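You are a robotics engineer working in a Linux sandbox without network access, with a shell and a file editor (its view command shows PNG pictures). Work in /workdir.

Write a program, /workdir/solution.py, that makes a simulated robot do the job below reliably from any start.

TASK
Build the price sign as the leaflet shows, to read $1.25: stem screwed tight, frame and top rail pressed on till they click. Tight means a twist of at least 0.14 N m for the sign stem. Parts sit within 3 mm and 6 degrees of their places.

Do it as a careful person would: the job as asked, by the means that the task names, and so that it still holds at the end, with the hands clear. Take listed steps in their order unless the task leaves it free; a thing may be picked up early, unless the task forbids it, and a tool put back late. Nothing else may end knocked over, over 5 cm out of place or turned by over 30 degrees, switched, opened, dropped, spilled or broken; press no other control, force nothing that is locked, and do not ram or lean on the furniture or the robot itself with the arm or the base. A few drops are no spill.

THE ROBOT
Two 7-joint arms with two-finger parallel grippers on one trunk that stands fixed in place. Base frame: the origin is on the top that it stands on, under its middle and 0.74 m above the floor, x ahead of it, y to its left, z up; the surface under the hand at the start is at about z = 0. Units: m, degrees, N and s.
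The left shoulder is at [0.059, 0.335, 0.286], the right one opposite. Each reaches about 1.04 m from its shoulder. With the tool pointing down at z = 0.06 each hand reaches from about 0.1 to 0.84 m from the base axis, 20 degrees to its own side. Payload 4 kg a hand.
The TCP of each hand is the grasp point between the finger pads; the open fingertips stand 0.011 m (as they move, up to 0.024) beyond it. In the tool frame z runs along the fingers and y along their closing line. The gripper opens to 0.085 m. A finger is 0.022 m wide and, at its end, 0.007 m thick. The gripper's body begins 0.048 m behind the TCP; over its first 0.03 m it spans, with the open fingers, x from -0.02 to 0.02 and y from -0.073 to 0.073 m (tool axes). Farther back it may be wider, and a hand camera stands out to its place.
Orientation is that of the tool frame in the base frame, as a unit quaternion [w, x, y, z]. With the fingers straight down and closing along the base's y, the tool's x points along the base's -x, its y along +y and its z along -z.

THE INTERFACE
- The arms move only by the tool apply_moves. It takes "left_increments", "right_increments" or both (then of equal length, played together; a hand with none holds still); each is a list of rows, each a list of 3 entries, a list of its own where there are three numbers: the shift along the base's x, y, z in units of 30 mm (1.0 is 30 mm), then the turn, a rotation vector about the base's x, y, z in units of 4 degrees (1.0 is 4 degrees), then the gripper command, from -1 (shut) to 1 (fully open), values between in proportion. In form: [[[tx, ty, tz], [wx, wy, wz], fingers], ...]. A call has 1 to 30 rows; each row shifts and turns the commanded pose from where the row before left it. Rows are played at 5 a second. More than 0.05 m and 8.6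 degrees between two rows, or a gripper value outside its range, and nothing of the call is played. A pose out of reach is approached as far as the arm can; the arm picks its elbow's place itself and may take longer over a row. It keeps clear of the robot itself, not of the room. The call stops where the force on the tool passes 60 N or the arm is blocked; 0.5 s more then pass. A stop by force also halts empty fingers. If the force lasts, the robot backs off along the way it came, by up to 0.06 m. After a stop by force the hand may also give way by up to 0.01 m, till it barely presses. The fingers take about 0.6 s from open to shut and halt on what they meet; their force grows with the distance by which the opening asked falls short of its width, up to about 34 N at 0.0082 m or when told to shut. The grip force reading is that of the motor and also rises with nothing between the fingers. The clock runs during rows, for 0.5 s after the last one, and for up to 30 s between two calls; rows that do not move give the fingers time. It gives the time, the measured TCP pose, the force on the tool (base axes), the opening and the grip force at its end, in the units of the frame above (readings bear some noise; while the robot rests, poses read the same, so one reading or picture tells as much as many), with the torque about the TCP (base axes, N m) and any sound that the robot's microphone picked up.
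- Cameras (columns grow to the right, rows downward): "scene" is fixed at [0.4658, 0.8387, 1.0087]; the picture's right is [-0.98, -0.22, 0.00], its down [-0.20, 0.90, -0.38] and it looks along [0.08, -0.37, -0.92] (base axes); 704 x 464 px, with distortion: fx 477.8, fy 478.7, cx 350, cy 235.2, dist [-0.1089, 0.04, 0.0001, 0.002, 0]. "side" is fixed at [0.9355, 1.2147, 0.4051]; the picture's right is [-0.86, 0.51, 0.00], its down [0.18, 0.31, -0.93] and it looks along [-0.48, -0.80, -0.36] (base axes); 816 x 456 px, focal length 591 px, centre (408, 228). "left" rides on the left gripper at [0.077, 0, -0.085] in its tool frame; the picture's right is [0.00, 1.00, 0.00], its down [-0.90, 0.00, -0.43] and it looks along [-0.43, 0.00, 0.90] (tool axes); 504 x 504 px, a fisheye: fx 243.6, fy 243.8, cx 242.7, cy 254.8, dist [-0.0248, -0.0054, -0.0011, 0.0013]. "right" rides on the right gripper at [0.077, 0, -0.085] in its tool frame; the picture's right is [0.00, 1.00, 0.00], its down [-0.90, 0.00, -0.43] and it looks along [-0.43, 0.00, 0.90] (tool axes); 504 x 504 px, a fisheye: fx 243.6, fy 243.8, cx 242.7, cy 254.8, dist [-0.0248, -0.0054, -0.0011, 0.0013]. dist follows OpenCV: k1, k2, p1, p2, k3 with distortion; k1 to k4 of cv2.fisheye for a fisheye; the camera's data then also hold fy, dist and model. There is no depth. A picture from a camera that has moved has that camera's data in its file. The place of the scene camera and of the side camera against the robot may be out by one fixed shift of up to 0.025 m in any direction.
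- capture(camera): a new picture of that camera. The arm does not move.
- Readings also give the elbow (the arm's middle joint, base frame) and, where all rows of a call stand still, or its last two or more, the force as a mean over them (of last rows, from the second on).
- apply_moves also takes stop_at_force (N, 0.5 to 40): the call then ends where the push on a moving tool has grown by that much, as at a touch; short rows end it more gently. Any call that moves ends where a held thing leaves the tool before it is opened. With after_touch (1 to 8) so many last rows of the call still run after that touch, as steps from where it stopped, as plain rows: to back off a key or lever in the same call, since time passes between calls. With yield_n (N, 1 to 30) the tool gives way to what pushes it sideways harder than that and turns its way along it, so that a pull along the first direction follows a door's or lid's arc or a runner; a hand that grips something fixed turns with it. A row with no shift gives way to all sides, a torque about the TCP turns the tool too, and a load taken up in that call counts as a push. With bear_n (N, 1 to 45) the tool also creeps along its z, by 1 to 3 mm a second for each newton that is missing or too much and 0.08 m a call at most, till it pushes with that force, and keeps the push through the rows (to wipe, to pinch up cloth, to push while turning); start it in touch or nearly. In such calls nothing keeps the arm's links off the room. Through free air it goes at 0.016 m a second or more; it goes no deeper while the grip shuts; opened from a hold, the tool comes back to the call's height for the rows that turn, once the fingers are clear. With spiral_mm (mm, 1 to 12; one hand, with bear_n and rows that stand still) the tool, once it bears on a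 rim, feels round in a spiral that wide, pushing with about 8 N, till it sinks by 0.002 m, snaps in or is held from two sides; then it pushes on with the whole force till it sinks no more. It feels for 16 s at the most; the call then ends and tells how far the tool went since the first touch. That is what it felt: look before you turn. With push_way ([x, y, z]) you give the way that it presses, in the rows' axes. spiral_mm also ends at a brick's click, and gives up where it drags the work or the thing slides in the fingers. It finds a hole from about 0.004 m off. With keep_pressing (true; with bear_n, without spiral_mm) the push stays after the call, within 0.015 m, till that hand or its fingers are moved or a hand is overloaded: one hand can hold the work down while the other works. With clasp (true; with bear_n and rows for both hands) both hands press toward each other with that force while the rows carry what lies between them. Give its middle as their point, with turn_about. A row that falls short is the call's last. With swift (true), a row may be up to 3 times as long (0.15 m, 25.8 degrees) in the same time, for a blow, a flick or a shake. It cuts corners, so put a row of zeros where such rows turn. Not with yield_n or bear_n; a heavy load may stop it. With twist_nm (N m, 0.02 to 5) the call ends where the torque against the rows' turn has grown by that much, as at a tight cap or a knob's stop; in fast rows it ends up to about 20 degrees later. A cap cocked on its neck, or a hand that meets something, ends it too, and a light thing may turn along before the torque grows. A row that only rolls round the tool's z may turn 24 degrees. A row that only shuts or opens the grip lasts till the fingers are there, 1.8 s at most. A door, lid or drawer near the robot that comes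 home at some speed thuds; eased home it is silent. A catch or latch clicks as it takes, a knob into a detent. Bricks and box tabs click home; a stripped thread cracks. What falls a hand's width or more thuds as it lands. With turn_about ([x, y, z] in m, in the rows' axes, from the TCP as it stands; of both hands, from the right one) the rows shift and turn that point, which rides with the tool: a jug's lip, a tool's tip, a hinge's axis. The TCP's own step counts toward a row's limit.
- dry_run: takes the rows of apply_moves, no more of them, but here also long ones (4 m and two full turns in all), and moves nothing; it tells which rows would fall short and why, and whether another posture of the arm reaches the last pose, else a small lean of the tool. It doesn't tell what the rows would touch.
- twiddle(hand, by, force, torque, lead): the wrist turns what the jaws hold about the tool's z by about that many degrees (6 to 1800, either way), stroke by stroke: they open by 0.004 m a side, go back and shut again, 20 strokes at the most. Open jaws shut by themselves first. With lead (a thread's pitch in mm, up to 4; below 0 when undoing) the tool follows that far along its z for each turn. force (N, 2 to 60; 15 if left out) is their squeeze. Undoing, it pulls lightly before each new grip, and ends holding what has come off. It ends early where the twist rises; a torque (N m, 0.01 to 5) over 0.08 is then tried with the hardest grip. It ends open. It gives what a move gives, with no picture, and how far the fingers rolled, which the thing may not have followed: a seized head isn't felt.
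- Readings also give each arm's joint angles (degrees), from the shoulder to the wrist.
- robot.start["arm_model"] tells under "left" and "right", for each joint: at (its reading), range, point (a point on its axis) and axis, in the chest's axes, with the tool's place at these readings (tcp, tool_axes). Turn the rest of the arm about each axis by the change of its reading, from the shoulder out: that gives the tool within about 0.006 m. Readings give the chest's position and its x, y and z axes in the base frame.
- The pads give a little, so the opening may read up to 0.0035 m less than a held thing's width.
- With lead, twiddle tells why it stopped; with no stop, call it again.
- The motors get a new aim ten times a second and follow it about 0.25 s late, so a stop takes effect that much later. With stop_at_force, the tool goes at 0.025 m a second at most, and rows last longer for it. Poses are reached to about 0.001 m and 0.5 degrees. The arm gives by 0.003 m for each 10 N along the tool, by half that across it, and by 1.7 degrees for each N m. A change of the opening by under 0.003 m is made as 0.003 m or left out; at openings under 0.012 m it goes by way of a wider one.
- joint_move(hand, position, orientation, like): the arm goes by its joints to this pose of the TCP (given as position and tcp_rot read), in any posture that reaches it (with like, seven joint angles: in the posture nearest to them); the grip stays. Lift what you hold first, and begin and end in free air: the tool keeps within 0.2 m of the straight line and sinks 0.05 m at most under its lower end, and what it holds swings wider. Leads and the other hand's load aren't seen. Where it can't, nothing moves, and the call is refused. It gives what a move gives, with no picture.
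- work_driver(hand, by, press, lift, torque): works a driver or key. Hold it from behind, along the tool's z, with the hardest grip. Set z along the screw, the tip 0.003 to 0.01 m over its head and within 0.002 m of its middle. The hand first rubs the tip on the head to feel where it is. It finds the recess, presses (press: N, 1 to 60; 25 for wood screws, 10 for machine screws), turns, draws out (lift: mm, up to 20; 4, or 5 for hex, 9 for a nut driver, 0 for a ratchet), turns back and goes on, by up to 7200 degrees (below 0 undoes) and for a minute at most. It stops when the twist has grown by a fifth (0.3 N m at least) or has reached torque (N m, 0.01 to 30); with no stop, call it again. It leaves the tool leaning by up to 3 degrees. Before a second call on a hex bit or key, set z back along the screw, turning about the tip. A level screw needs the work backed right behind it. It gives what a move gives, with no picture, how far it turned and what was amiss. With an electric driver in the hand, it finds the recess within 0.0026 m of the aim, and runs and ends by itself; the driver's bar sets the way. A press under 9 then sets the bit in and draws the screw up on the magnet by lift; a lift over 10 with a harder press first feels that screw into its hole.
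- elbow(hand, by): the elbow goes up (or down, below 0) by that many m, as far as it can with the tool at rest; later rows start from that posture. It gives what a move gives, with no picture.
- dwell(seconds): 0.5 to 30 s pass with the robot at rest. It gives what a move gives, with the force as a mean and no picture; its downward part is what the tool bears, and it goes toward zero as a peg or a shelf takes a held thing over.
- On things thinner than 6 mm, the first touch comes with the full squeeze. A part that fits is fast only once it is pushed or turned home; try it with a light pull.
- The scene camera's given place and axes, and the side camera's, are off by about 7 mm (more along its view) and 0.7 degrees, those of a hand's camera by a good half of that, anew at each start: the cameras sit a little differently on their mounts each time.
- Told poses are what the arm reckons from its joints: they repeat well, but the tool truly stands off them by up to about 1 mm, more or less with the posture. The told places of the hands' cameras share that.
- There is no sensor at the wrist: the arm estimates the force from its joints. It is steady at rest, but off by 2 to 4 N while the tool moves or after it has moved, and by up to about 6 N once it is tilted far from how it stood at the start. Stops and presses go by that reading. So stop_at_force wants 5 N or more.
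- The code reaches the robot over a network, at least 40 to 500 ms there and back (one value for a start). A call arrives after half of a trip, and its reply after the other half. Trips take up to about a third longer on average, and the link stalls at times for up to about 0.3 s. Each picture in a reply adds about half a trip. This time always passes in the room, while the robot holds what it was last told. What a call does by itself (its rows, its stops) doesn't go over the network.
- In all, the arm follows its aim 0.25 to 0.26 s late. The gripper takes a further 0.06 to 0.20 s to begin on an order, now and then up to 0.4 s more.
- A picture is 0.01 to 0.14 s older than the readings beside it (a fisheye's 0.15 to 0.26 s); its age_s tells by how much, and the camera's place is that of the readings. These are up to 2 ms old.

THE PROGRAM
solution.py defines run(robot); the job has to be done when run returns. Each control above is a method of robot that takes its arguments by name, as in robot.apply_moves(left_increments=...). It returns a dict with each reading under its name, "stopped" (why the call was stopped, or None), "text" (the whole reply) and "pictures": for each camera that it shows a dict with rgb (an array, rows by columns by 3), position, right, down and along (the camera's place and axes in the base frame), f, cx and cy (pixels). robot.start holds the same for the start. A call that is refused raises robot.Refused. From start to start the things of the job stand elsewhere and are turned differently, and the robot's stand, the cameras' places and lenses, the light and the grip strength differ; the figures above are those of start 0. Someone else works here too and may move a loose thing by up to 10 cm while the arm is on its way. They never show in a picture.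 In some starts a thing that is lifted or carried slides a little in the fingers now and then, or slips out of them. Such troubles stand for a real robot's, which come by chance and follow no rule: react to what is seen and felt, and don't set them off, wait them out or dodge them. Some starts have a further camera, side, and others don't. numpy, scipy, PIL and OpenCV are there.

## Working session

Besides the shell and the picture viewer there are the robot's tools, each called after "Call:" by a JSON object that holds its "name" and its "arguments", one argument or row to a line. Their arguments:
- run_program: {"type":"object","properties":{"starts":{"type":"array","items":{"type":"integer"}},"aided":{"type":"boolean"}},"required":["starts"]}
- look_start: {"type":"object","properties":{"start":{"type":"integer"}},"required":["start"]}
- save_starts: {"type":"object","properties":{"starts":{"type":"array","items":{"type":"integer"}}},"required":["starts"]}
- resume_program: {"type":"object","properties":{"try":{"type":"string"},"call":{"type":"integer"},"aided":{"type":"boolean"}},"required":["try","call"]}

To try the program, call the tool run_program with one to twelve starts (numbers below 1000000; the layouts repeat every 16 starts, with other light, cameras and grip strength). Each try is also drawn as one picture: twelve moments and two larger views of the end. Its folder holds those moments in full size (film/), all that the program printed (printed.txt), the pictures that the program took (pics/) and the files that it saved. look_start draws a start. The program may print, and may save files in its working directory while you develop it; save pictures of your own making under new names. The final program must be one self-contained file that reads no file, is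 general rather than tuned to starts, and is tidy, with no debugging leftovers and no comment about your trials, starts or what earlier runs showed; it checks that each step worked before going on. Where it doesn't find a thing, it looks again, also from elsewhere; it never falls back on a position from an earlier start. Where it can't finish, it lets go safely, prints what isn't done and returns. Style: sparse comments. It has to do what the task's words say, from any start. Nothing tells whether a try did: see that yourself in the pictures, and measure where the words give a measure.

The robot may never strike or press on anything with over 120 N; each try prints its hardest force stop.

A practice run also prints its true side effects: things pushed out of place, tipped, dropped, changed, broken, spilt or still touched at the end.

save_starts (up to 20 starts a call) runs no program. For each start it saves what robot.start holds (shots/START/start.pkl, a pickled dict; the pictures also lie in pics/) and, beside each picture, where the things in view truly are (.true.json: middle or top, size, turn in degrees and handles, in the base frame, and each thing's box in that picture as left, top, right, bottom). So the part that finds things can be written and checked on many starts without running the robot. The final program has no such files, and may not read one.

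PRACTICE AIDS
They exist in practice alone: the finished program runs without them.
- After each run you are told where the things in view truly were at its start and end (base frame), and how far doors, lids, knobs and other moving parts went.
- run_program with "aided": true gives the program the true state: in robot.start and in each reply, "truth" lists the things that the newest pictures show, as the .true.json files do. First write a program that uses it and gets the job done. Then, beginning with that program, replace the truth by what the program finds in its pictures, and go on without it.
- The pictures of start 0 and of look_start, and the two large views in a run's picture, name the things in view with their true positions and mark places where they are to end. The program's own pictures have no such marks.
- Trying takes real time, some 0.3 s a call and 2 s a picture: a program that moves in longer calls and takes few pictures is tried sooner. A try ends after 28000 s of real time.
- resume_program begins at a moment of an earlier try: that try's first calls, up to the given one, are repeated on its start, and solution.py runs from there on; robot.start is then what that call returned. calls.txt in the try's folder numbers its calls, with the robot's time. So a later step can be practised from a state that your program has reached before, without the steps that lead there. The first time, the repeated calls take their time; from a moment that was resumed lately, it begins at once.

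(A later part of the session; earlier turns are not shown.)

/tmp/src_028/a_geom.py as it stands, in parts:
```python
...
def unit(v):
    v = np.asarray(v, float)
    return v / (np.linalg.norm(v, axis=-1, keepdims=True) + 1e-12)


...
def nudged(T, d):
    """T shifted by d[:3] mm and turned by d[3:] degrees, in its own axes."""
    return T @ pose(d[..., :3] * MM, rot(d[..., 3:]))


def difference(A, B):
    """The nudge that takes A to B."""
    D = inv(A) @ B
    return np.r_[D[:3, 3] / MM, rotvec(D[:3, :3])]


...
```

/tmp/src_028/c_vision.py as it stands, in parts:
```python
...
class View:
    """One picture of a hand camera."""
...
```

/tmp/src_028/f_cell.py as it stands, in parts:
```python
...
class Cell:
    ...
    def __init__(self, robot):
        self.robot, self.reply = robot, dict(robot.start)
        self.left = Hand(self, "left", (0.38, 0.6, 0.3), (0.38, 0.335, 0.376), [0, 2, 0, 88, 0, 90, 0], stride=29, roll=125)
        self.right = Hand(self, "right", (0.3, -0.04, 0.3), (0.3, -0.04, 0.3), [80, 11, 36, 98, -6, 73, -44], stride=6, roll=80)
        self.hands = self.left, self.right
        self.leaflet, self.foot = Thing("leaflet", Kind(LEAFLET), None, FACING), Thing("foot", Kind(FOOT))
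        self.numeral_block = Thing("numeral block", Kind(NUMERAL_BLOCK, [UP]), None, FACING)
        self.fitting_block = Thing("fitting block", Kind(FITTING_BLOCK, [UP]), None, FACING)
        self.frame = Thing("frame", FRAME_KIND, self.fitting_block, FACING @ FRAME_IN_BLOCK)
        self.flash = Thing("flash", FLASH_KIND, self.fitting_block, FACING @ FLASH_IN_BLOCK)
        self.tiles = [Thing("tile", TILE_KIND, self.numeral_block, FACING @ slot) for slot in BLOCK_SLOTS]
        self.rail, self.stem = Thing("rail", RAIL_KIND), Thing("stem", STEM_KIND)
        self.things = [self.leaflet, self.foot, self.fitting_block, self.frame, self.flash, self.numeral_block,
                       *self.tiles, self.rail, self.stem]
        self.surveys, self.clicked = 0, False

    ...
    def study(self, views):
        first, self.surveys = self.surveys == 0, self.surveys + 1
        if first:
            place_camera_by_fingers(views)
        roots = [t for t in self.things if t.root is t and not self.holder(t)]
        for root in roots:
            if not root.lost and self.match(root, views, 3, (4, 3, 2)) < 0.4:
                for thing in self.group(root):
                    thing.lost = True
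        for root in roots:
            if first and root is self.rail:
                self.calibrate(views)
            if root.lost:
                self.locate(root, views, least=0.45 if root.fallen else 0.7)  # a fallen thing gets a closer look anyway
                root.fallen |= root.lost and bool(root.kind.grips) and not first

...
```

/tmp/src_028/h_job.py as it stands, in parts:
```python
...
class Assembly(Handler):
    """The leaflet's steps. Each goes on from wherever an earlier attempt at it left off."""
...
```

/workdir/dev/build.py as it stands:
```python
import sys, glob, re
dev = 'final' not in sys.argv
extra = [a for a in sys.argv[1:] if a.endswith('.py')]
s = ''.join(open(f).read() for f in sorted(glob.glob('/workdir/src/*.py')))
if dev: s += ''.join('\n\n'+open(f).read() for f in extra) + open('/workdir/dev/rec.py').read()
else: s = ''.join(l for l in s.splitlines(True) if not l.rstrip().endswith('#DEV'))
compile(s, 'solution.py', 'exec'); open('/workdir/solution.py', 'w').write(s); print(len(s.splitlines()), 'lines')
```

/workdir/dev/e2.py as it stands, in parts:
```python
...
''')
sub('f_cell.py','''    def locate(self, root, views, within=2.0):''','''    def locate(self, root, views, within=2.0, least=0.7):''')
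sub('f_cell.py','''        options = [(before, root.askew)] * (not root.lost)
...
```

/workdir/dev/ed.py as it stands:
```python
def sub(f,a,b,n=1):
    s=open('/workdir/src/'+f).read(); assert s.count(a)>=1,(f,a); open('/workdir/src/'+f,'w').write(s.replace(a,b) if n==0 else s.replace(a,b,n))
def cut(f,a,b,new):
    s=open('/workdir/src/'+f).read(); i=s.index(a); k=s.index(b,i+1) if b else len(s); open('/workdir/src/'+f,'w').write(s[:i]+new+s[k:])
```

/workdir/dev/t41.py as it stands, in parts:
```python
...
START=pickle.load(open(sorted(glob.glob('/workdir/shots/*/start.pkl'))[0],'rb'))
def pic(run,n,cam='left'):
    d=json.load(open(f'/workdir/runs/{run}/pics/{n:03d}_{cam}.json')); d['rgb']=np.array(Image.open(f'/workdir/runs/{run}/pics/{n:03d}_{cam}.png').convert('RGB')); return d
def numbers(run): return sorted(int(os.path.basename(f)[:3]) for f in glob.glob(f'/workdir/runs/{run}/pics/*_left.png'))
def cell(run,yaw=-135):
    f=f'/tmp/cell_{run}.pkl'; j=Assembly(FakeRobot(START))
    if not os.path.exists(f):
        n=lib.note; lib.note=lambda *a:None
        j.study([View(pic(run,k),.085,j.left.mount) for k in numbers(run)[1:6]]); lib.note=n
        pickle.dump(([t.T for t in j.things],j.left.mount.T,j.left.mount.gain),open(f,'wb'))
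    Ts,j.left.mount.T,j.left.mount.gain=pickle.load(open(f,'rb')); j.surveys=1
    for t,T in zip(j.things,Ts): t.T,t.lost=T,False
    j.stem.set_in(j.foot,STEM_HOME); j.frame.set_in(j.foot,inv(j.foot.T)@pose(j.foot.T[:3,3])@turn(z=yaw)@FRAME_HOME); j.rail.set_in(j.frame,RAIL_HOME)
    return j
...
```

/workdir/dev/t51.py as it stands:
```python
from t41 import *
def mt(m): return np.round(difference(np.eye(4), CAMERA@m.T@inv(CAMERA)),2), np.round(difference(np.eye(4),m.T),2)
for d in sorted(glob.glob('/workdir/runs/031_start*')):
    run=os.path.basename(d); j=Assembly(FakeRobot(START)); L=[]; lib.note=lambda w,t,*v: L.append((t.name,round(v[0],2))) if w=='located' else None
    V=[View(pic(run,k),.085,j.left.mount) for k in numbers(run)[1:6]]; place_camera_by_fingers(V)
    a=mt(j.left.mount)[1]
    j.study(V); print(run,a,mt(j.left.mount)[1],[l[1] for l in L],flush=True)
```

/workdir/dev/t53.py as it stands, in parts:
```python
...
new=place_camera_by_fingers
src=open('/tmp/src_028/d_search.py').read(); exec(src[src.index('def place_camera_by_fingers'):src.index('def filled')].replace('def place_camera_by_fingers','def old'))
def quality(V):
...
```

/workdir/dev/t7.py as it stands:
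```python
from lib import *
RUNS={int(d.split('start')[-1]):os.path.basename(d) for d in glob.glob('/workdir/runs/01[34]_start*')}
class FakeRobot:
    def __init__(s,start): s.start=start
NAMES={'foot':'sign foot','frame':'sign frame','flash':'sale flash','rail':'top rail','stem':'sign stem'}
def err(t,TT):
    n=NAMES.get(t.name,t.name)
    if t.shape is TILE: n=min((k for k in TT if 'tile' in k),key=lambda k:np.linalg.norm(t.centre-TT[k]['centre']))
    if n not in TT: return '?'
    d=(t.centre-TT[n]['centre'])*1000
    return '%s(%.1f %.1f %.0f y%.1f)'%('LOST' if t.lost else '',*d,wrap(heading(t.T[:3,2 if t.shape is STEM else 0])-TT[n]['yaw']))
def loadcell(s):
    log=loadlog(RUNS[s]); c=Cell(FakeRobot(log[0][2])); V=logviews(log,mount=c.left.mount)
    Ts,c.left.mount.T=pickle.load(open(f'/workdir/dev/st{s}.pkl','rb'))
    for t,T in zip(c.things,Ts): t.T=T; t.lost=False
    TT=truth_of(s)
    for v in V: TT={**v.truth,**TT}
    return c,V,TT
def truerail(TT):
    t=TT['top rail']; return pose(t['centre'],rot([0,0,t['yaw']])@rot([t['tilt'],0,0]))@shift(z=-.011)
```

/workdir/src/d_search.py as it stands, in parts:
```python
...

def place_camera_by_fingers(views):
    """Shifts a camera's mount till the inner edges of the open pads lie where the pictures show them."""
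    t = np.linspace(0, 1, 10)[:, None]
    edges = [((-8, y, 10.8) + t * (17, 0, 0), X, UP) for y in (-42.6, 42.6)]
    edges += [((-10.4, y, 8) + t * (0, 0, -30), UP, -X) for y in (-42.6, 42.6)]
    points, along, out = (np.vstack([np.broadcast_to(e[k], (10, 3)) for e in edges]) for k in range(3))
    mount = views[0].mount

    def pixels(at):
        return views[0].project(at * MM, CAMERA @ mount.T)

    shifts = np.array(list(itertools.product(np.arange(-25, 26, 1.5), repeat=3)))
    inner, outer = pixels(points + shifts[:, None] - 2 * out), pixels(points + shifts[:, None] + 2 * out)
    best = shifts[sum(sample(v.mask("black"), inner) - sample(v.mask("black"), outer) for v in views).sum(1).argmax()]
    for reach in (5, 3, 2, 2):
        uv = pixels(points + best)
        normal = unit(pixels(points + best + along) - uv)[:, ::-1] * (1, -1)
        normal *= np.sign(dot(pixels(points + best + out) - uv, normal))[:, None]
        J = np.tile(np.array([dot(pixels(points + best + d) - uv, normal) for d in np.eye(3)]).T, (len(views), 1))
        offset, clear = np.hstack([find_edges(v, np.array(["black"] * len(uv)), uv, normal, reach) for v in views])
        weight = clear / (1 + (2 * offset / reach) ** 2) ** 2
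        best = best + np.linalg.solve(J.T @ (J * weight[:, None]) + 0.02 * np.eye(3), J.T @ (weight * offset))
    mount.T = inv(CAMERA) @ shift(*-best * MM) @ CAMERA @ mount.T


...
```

```bash
cd /workdir/dev; python - <<'EOF'
from ed import sub
sub('d_search.py','''    for reach in (5, 3, 2, 2):
        uv = pixels(points + best)''','''    for reach in (4, 3, 2, 2, 2, 2):
        uv = pixels(points + best)''')
sub('f_cell.py','self.surveys, self.clicked = 0, False','self.surveys, self.calibrated, self.clicked = 0, False, False')
sub('f_cell.py','''            place_camera_by_fingers(views)

    def survey''','''            place_camera_by_fingers(views)
        self.calibrated = len(groups) == 3

    def survey''')
sub('f_cell.py','''        if first:
            place_camera_by_fingers(views)
''','''        if not self.calibrated:
            self.left.mount.T = np.eye(4)
            place_camera_by_fingers(views)
''')
sub('f_cell.py','if first and root is self.rail:','if root is self.rail and not self.calibrated:')
EOF
sed -i 's/j.surveys=1$/j.surveys=1; j.calibrated=True/' t41.py
OMP_NUM_THREADS=1 python t53.py; grep -n "def recover" -A32 ../src/g_handling.py; grep -n "def park" -A14 ../src/g_handling.py
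```

```text
025_start101 right [ 2.45 -6.15 -4.58] 0.68 [ 2.46 -5.99 -4.51] 0.68 0.3s
025_start103 left [ 2.27  4.25 -1.7 ] 0.82 [ 2.3   4.32 -1.86] 0.77 0.5s
026_start115 right [-0.06 -1.47  1.46] 0.70 [-0.1  -1.48  1.55] 0.70 0.5s
027_start305 right [ 0.15  1.58 -2.79] 0.78 [-0.01  0.91 -3.18] 0.68 0.4s
027_start311 right [ 1.26  1.65 -0.17] 0.75 [ 1.26  1.65 -0.17] 0.75 0.4s
029_start412 right [ 1.74 -1.36  0.73] 0.70 [ 1.37 -1.57  1.96] 0.70 0.5s
029_start413 right [11.03 -8.62 -0.07] 0.50 [ 3.42 -2.07 17.54] 0.80 0.3s
029_start423 right [-0.95 -3.01 -1.  ] 0.72 [-0.86 -2.94 -0.74] 0.62 0.5s
030_start513 right [-1.74  0.59 -3.04] 0.68 [-1.75  0.57 -3.01] 0.68 0.4s
030_start523 right [ 1.66 -0.36 14.11] 0.90 [ 1.66 -0.36 14.11] 0.88 0.4s
031_start602 left [  4.81 -10.84  -1.16] 0.56 [-2.7  -3.14 18.62] 0.93 0.6s
031_start603 left [ 2.14  4.15 13.75] 0.93 [ 2.14  4.15 13.75] 0.93 0.7s
031_start607 right [ 3.37  0.76 13.37] 0.90 [ 3.38  0.76 13.38] 0.90 0.4s
031_start608 left [-1.42 -2.66  9.88] 0.84 [-1.5  -2.83 10.19] 0.75 0.6s
left 86 [ 0.75 -0.41  0.82] [2.43 2.35 5.29] [ 6.94  5.5  18.62]
right 86 [ 0.31 -0.51  0.5 ] [2.62 2.43 5.09] [ 7.6   6.19 17.54]
422:    def recover(self, look):
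423-        """Draws the hands back and, if need be, finds out afresh where everything is."""
424-        for hand in self.hands:
425-            hand.unload()
426-            if hand.clearance(hand.aim) < 0.005 and hand.load:
427-                hand.feel(moved(hand.aim, UP * 0.06), 15)
428-            elif hand.clearance(hand.aim) < 0.005:
429-                hand.fingers(max(hand.opening, hand.width + LETTING_GO * (hand.width > 0.002)))
430-                hand.feel(hand.aim @ shift(z=-0.04), 15)
431-        self.park()
432-        if any(thing.lost for thing in self.things[1:]) or (look and not any(hand.load for hand in self.hands)):
433-            self.survey()
344:    def park(self):
345-        if gap(self.right.aim, self.right.waiting)[0] > 0.01 and not self.right.load:
346-            self.right.travel(self.right.waiting)
347-            if self.right.reading("joint angles")[2] < 25:  # from there the elbow would drift toward the wall
348-                self.right.unwind()
349-
350-    def lower(self, seat, home, rim, enough, spiral=None, post=0):
351-        """Lowers the load, which meets the seat at the height `rim`, till it is within `enough` of its home, and lets go.
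352-
353-        With a post on one side along the seat's x, the load keeps clear of its top and then slides down along it.
354-        """
355-        hand, thing, entry, toward = self.left, self.left.load, rim - home[2, 3], post * MM * X
356-
357-        def over(height, aside=0):
358-            return seat.T @ pose(UP * height + aside) @ home @ inv(hand.hold)
```

```bash
cd /workdir/dev; OMP_NUM_THREADS=1 python t51.py | sed 's/np.float64//g'
```

```text
031_start600 [-1.68  0.97 -3.07 -0.    0.   -0.  ] [-1.48  0.17 -2.82 -0.43  0.01  0.27] [(1.19), (1.56), (1.32), (1.09), (1.46), (1.19)]
031_start601 [ 2.12  3.44 -1.1  -0.    0.   -0.  ] [ 2.27  3.44 -1.1   0.   -0.09 -0.08] [(1.24), (1.74), (1.49), (1.29), (1.35), (1.21)]
031_start602 [-2.7  -3.14 18.62 -0.    0.   -0.  ] [-3.07 -3.04 18.59  0.07  0.21  0.02] [(1.12), (1.64), (1.39), (1.19), (1.32), (1.3)]
031_start603 [ 2.14  4.15 13.75 -0.    0.   -0.  ] [ 1.48  4.15 13.72 -0.02  0.35  0.03] [(0.95), (1.61), (1.35), (1.12), (1.39), (1.16)]
031_start604 [ 0.13  0.45  3.65 -0.    0.   -0.  ] [-0.49  0.5   3.62  0.03  0.37  0.2 ] [(1.03), (1.6), (1.47), (1.18), (1.45), (1.19)]
031_start605 [ 1.24  0.23  2.11 -0.    0.   -0.  ] [ 1.22  0.17  2.12 -0.04  0.04  0.08] [(1.18), (1.73), (1.52), (1.36), (1.36), (1.23)]
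031_start606 [-3.56 -0.49  6.56 -0.    0.   -0.  ] [-3.2  -0.72  6.63 -0.08  0.03  0.51] [(1.17), (1.56), (1.42), (1.27), (1.53), (1.06)]
031_start607 [ 4.46  0.17 -2.41 -0.    0.   -0.  ] [ 3.83 -0.28 -2.29 -0.27  0.31  0.1 ] [(1.17), (1.53), (1.24), (1.02), (1.26), (1.11)]
031_start608 [-1.5  -2.83 10.19 -0.    0.   -0.  ] [ 0.22 -3.11 10.02 -0.28 -0.36  1.07] [(0.77), (1.32), (1.1), (0.82), (1.35), (1.3)]
031_start609 [ 1.84  1.19 -4.58 -0.    0.   -0.  ] [ 2.04  0.33 -4.29 -0.47  0.02  0.32] [(1.21), (1.57), (1.46), (1.17), (1.42), (1.03)]
```

```bash
cd /workdir/dev; python - <<'EOF'
from ed import sub
sub('f_cell.py','''            self.left.mount.T = np.eye(4)
''','')
EOF
cat > t54.py <<'EOF'
"""large synthetic mount errors on the surveys of 602"""
from t41 import *
run='031_start602'; N=numbers(run)[1:]
def mk(k,E,m):
    d=pic(run,k); v=View(d,.085,m); v.told=v.told@E; return v   # the gripper stays where it is
def views(ks,E,m):
    out=[]
    for k in ks:
        d=pic(run,k); v=View(d,.085,m); out.append(v)
    return out
seed=int(sys.argv[1]); rng=np.random.default_rng(seed)
ref=None
for trial in range(7):
    j=Assembly(FakeRobot(START)); L=[]; lib.note=lambda w,t,*v: L.append(round(float(v[0]),2)) if w=='located' else None
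    e=np.r_[0,0,0,unit(rng.normal(size=3))*(1.0+0.2*trial)*(trial>0)]
    j.left.mount.T=nudged(np.eye(4),e)      # starting from a wrong turn is the same as a camera that is turned the other way
    for s in range(4):
        j.study(views(N[5*s:5*s+5],None,j.left.mount))
        if not any(t.lost for t in j.things[1:]): break
    P=np.array([t.centre for t in (j.foot,j.numeral_block,j.fitting_block,j.rail,j.stem)])*1000
    if ref is None: ref=P
    print(e[3:],'surveys',s+1,np.round(difference(np.eye(4),j.left.mount.T),2),L,np.round(np.linalg.norm(P-ref,axis=1),1),flush=True)
EOF
(OMP_NUM_THREADS=1 python t54.py 1 > /tmp/o1 &  OMP_NUM_THREADS=1 python t54.py 2 > /tmp/o2; wait); cat /tmp/o1 /tmp/o2
```

```text
[0. 0. 0.] surveys 1 [-3.07 -3.04 18.59  0.07  0.21  0.02] [1.12, 1.64, 1.39, 1.19, 1.32, 1.3] [0. 0. 0. 0. 0.]
[-0.95  0.66  0.32] surveys 1 [-3.07 -3.04 18.59  0.07  0.21  0.02] [0.86, 1.23, 1.13, 0.81, 1.31, 1.28] [0.  0.  0.  0.  0.1]
[-0.86  0.93  0.59] surveys 1 [-3.07 -3.04 18.59  0.07  0.21  0.02] [0.99, 1.16, 1.11, 0.77, 1.32, 1.3] [0.  0.  0.  0.  1.1]
[0.76 0.07 1.41] surveys 1 [-3.07 -3.04 18.59  0.07  0.21  0.02] [0.95, 1.33, 1.08, 0.82, 1.33, 1.3] [0.  0.  0.  0.  0.2]
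[-1.48 -0.33 -0.97] surveys 2 [-3.04 -3.   18.5   0.08  0.21  0.04] [0.67, 1.32, 0.86, 0.66, 1.32, 1.3, 1.22, 1.26] [0.1 0.2 0.2 0.7 0.3]
[ 1.79  0.12 -0.88] surveys 2 [-3.04 -3.   18.5   0.08  0.21  0.04] [0.82, 1.12, 1.0, 0.67, 1.32, 1.29, 1.26] [0.1 0.2 0.2 0.7 0.3]
[-2.09 -0.69  0.02] surveys 2 [-3.04 -3.   18.5   0.08  0.21  0.04] [0.82, 1.24, 0.94, 0.65, 1.33, 1.29, 1.26] [0.1 0.2 0.2 0.7 0.3]
[ 0. -0. -0.] surveys 1 [-3.07 -3.04 18.59  0.07  0.21  0.02] [1.12, 1.64, 1.39, 1.19, 1.32, 1.3] [0. 0. 0. 0. 0.]
[-0.9   0.67  0.42] surveys 1 [-3.07 -3.04 18.59  0.07  0.21  0.02] [0.91, 1.2, 1.11, 0.82, 1.32, 1.28] [0.  0.  0.  0.  0.1]
[-0.51  1.22  0.44] surveys 1 [-3.08 -3.04 18.59  0.07  0.21  0.02] [0.99, 1.25, 1.17, 0.78, 1.32, 1.3] [0. 0. 0. 0. 0.]
[-0.76  1.34 -0.43] surveys 1 [-3.08 -3.04 18.59  0.07  0.21  0.02] [0.8, 1.33, 1.11, 0.76, 1.31, 1.29] [0.  0.  0.  0.  0.1]
[-0.61 -1.47  0.84] surveys 2 [-3.04 -3.   18.5   0.08  0.21  0.04] [0.77, 1.22, 0.84, 0.68, 1.33, 1.3, 1.26] [0.1 0.2 0.2 0.7 0.3]
[-0.24  1.33 -1.48] surveys 2 [-3.04 -3.   18.5   0.08  0.21  0.04] [0.74, 1.12, 0.95, 0.63, 1.33, 1.3, 1.26] [0.1 0.2 0.2 0.7 0.3]
[ 0.23 -1.59  1.5 ] surveys 2 [-3.04 -3.   18.5   0.08  0.21  0.04] [0.68, 1.12, 0.81, 0.49, 1.33, 1.3, 1.22, 1.26] [0.1 0.2 0.2 0.7 0.3]
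```

```bash
cd /workdir; python dev/build.py final; diff dev/solution_final028.py solution.py; cp solution.py dev/solution_final032.py; md5sum solution.py
```

```text
1935 lines
666c666
<     shifts = np.array(list(itertools.product(np.arange(-11, 12), repeat=3)))
---
>     shifts = np.array(list(itertools.product(np.arange(-25, 26, 1.5), repeat=3)))
669c669
<     for reach in (5, 3, 2, 2):
---
>     for reach in (4, 3, 2, 2, 2, 2):
1093c1093
<         self.surveys, self.clicked = 0, False
---
>         self.surveys, self.calibrated, self.clicked = 0, False, False
1176a1177
>         self.calibrated = len(groups) == 3
1190c1191
<         if first:
---
>         if not self.calibrated:
1198c1199
<             if first and root is self.rail:
---
>             if root is self.rail and not self.calibrated:
b493455a1267056d1af6558f4db5c50c  solution.py
```

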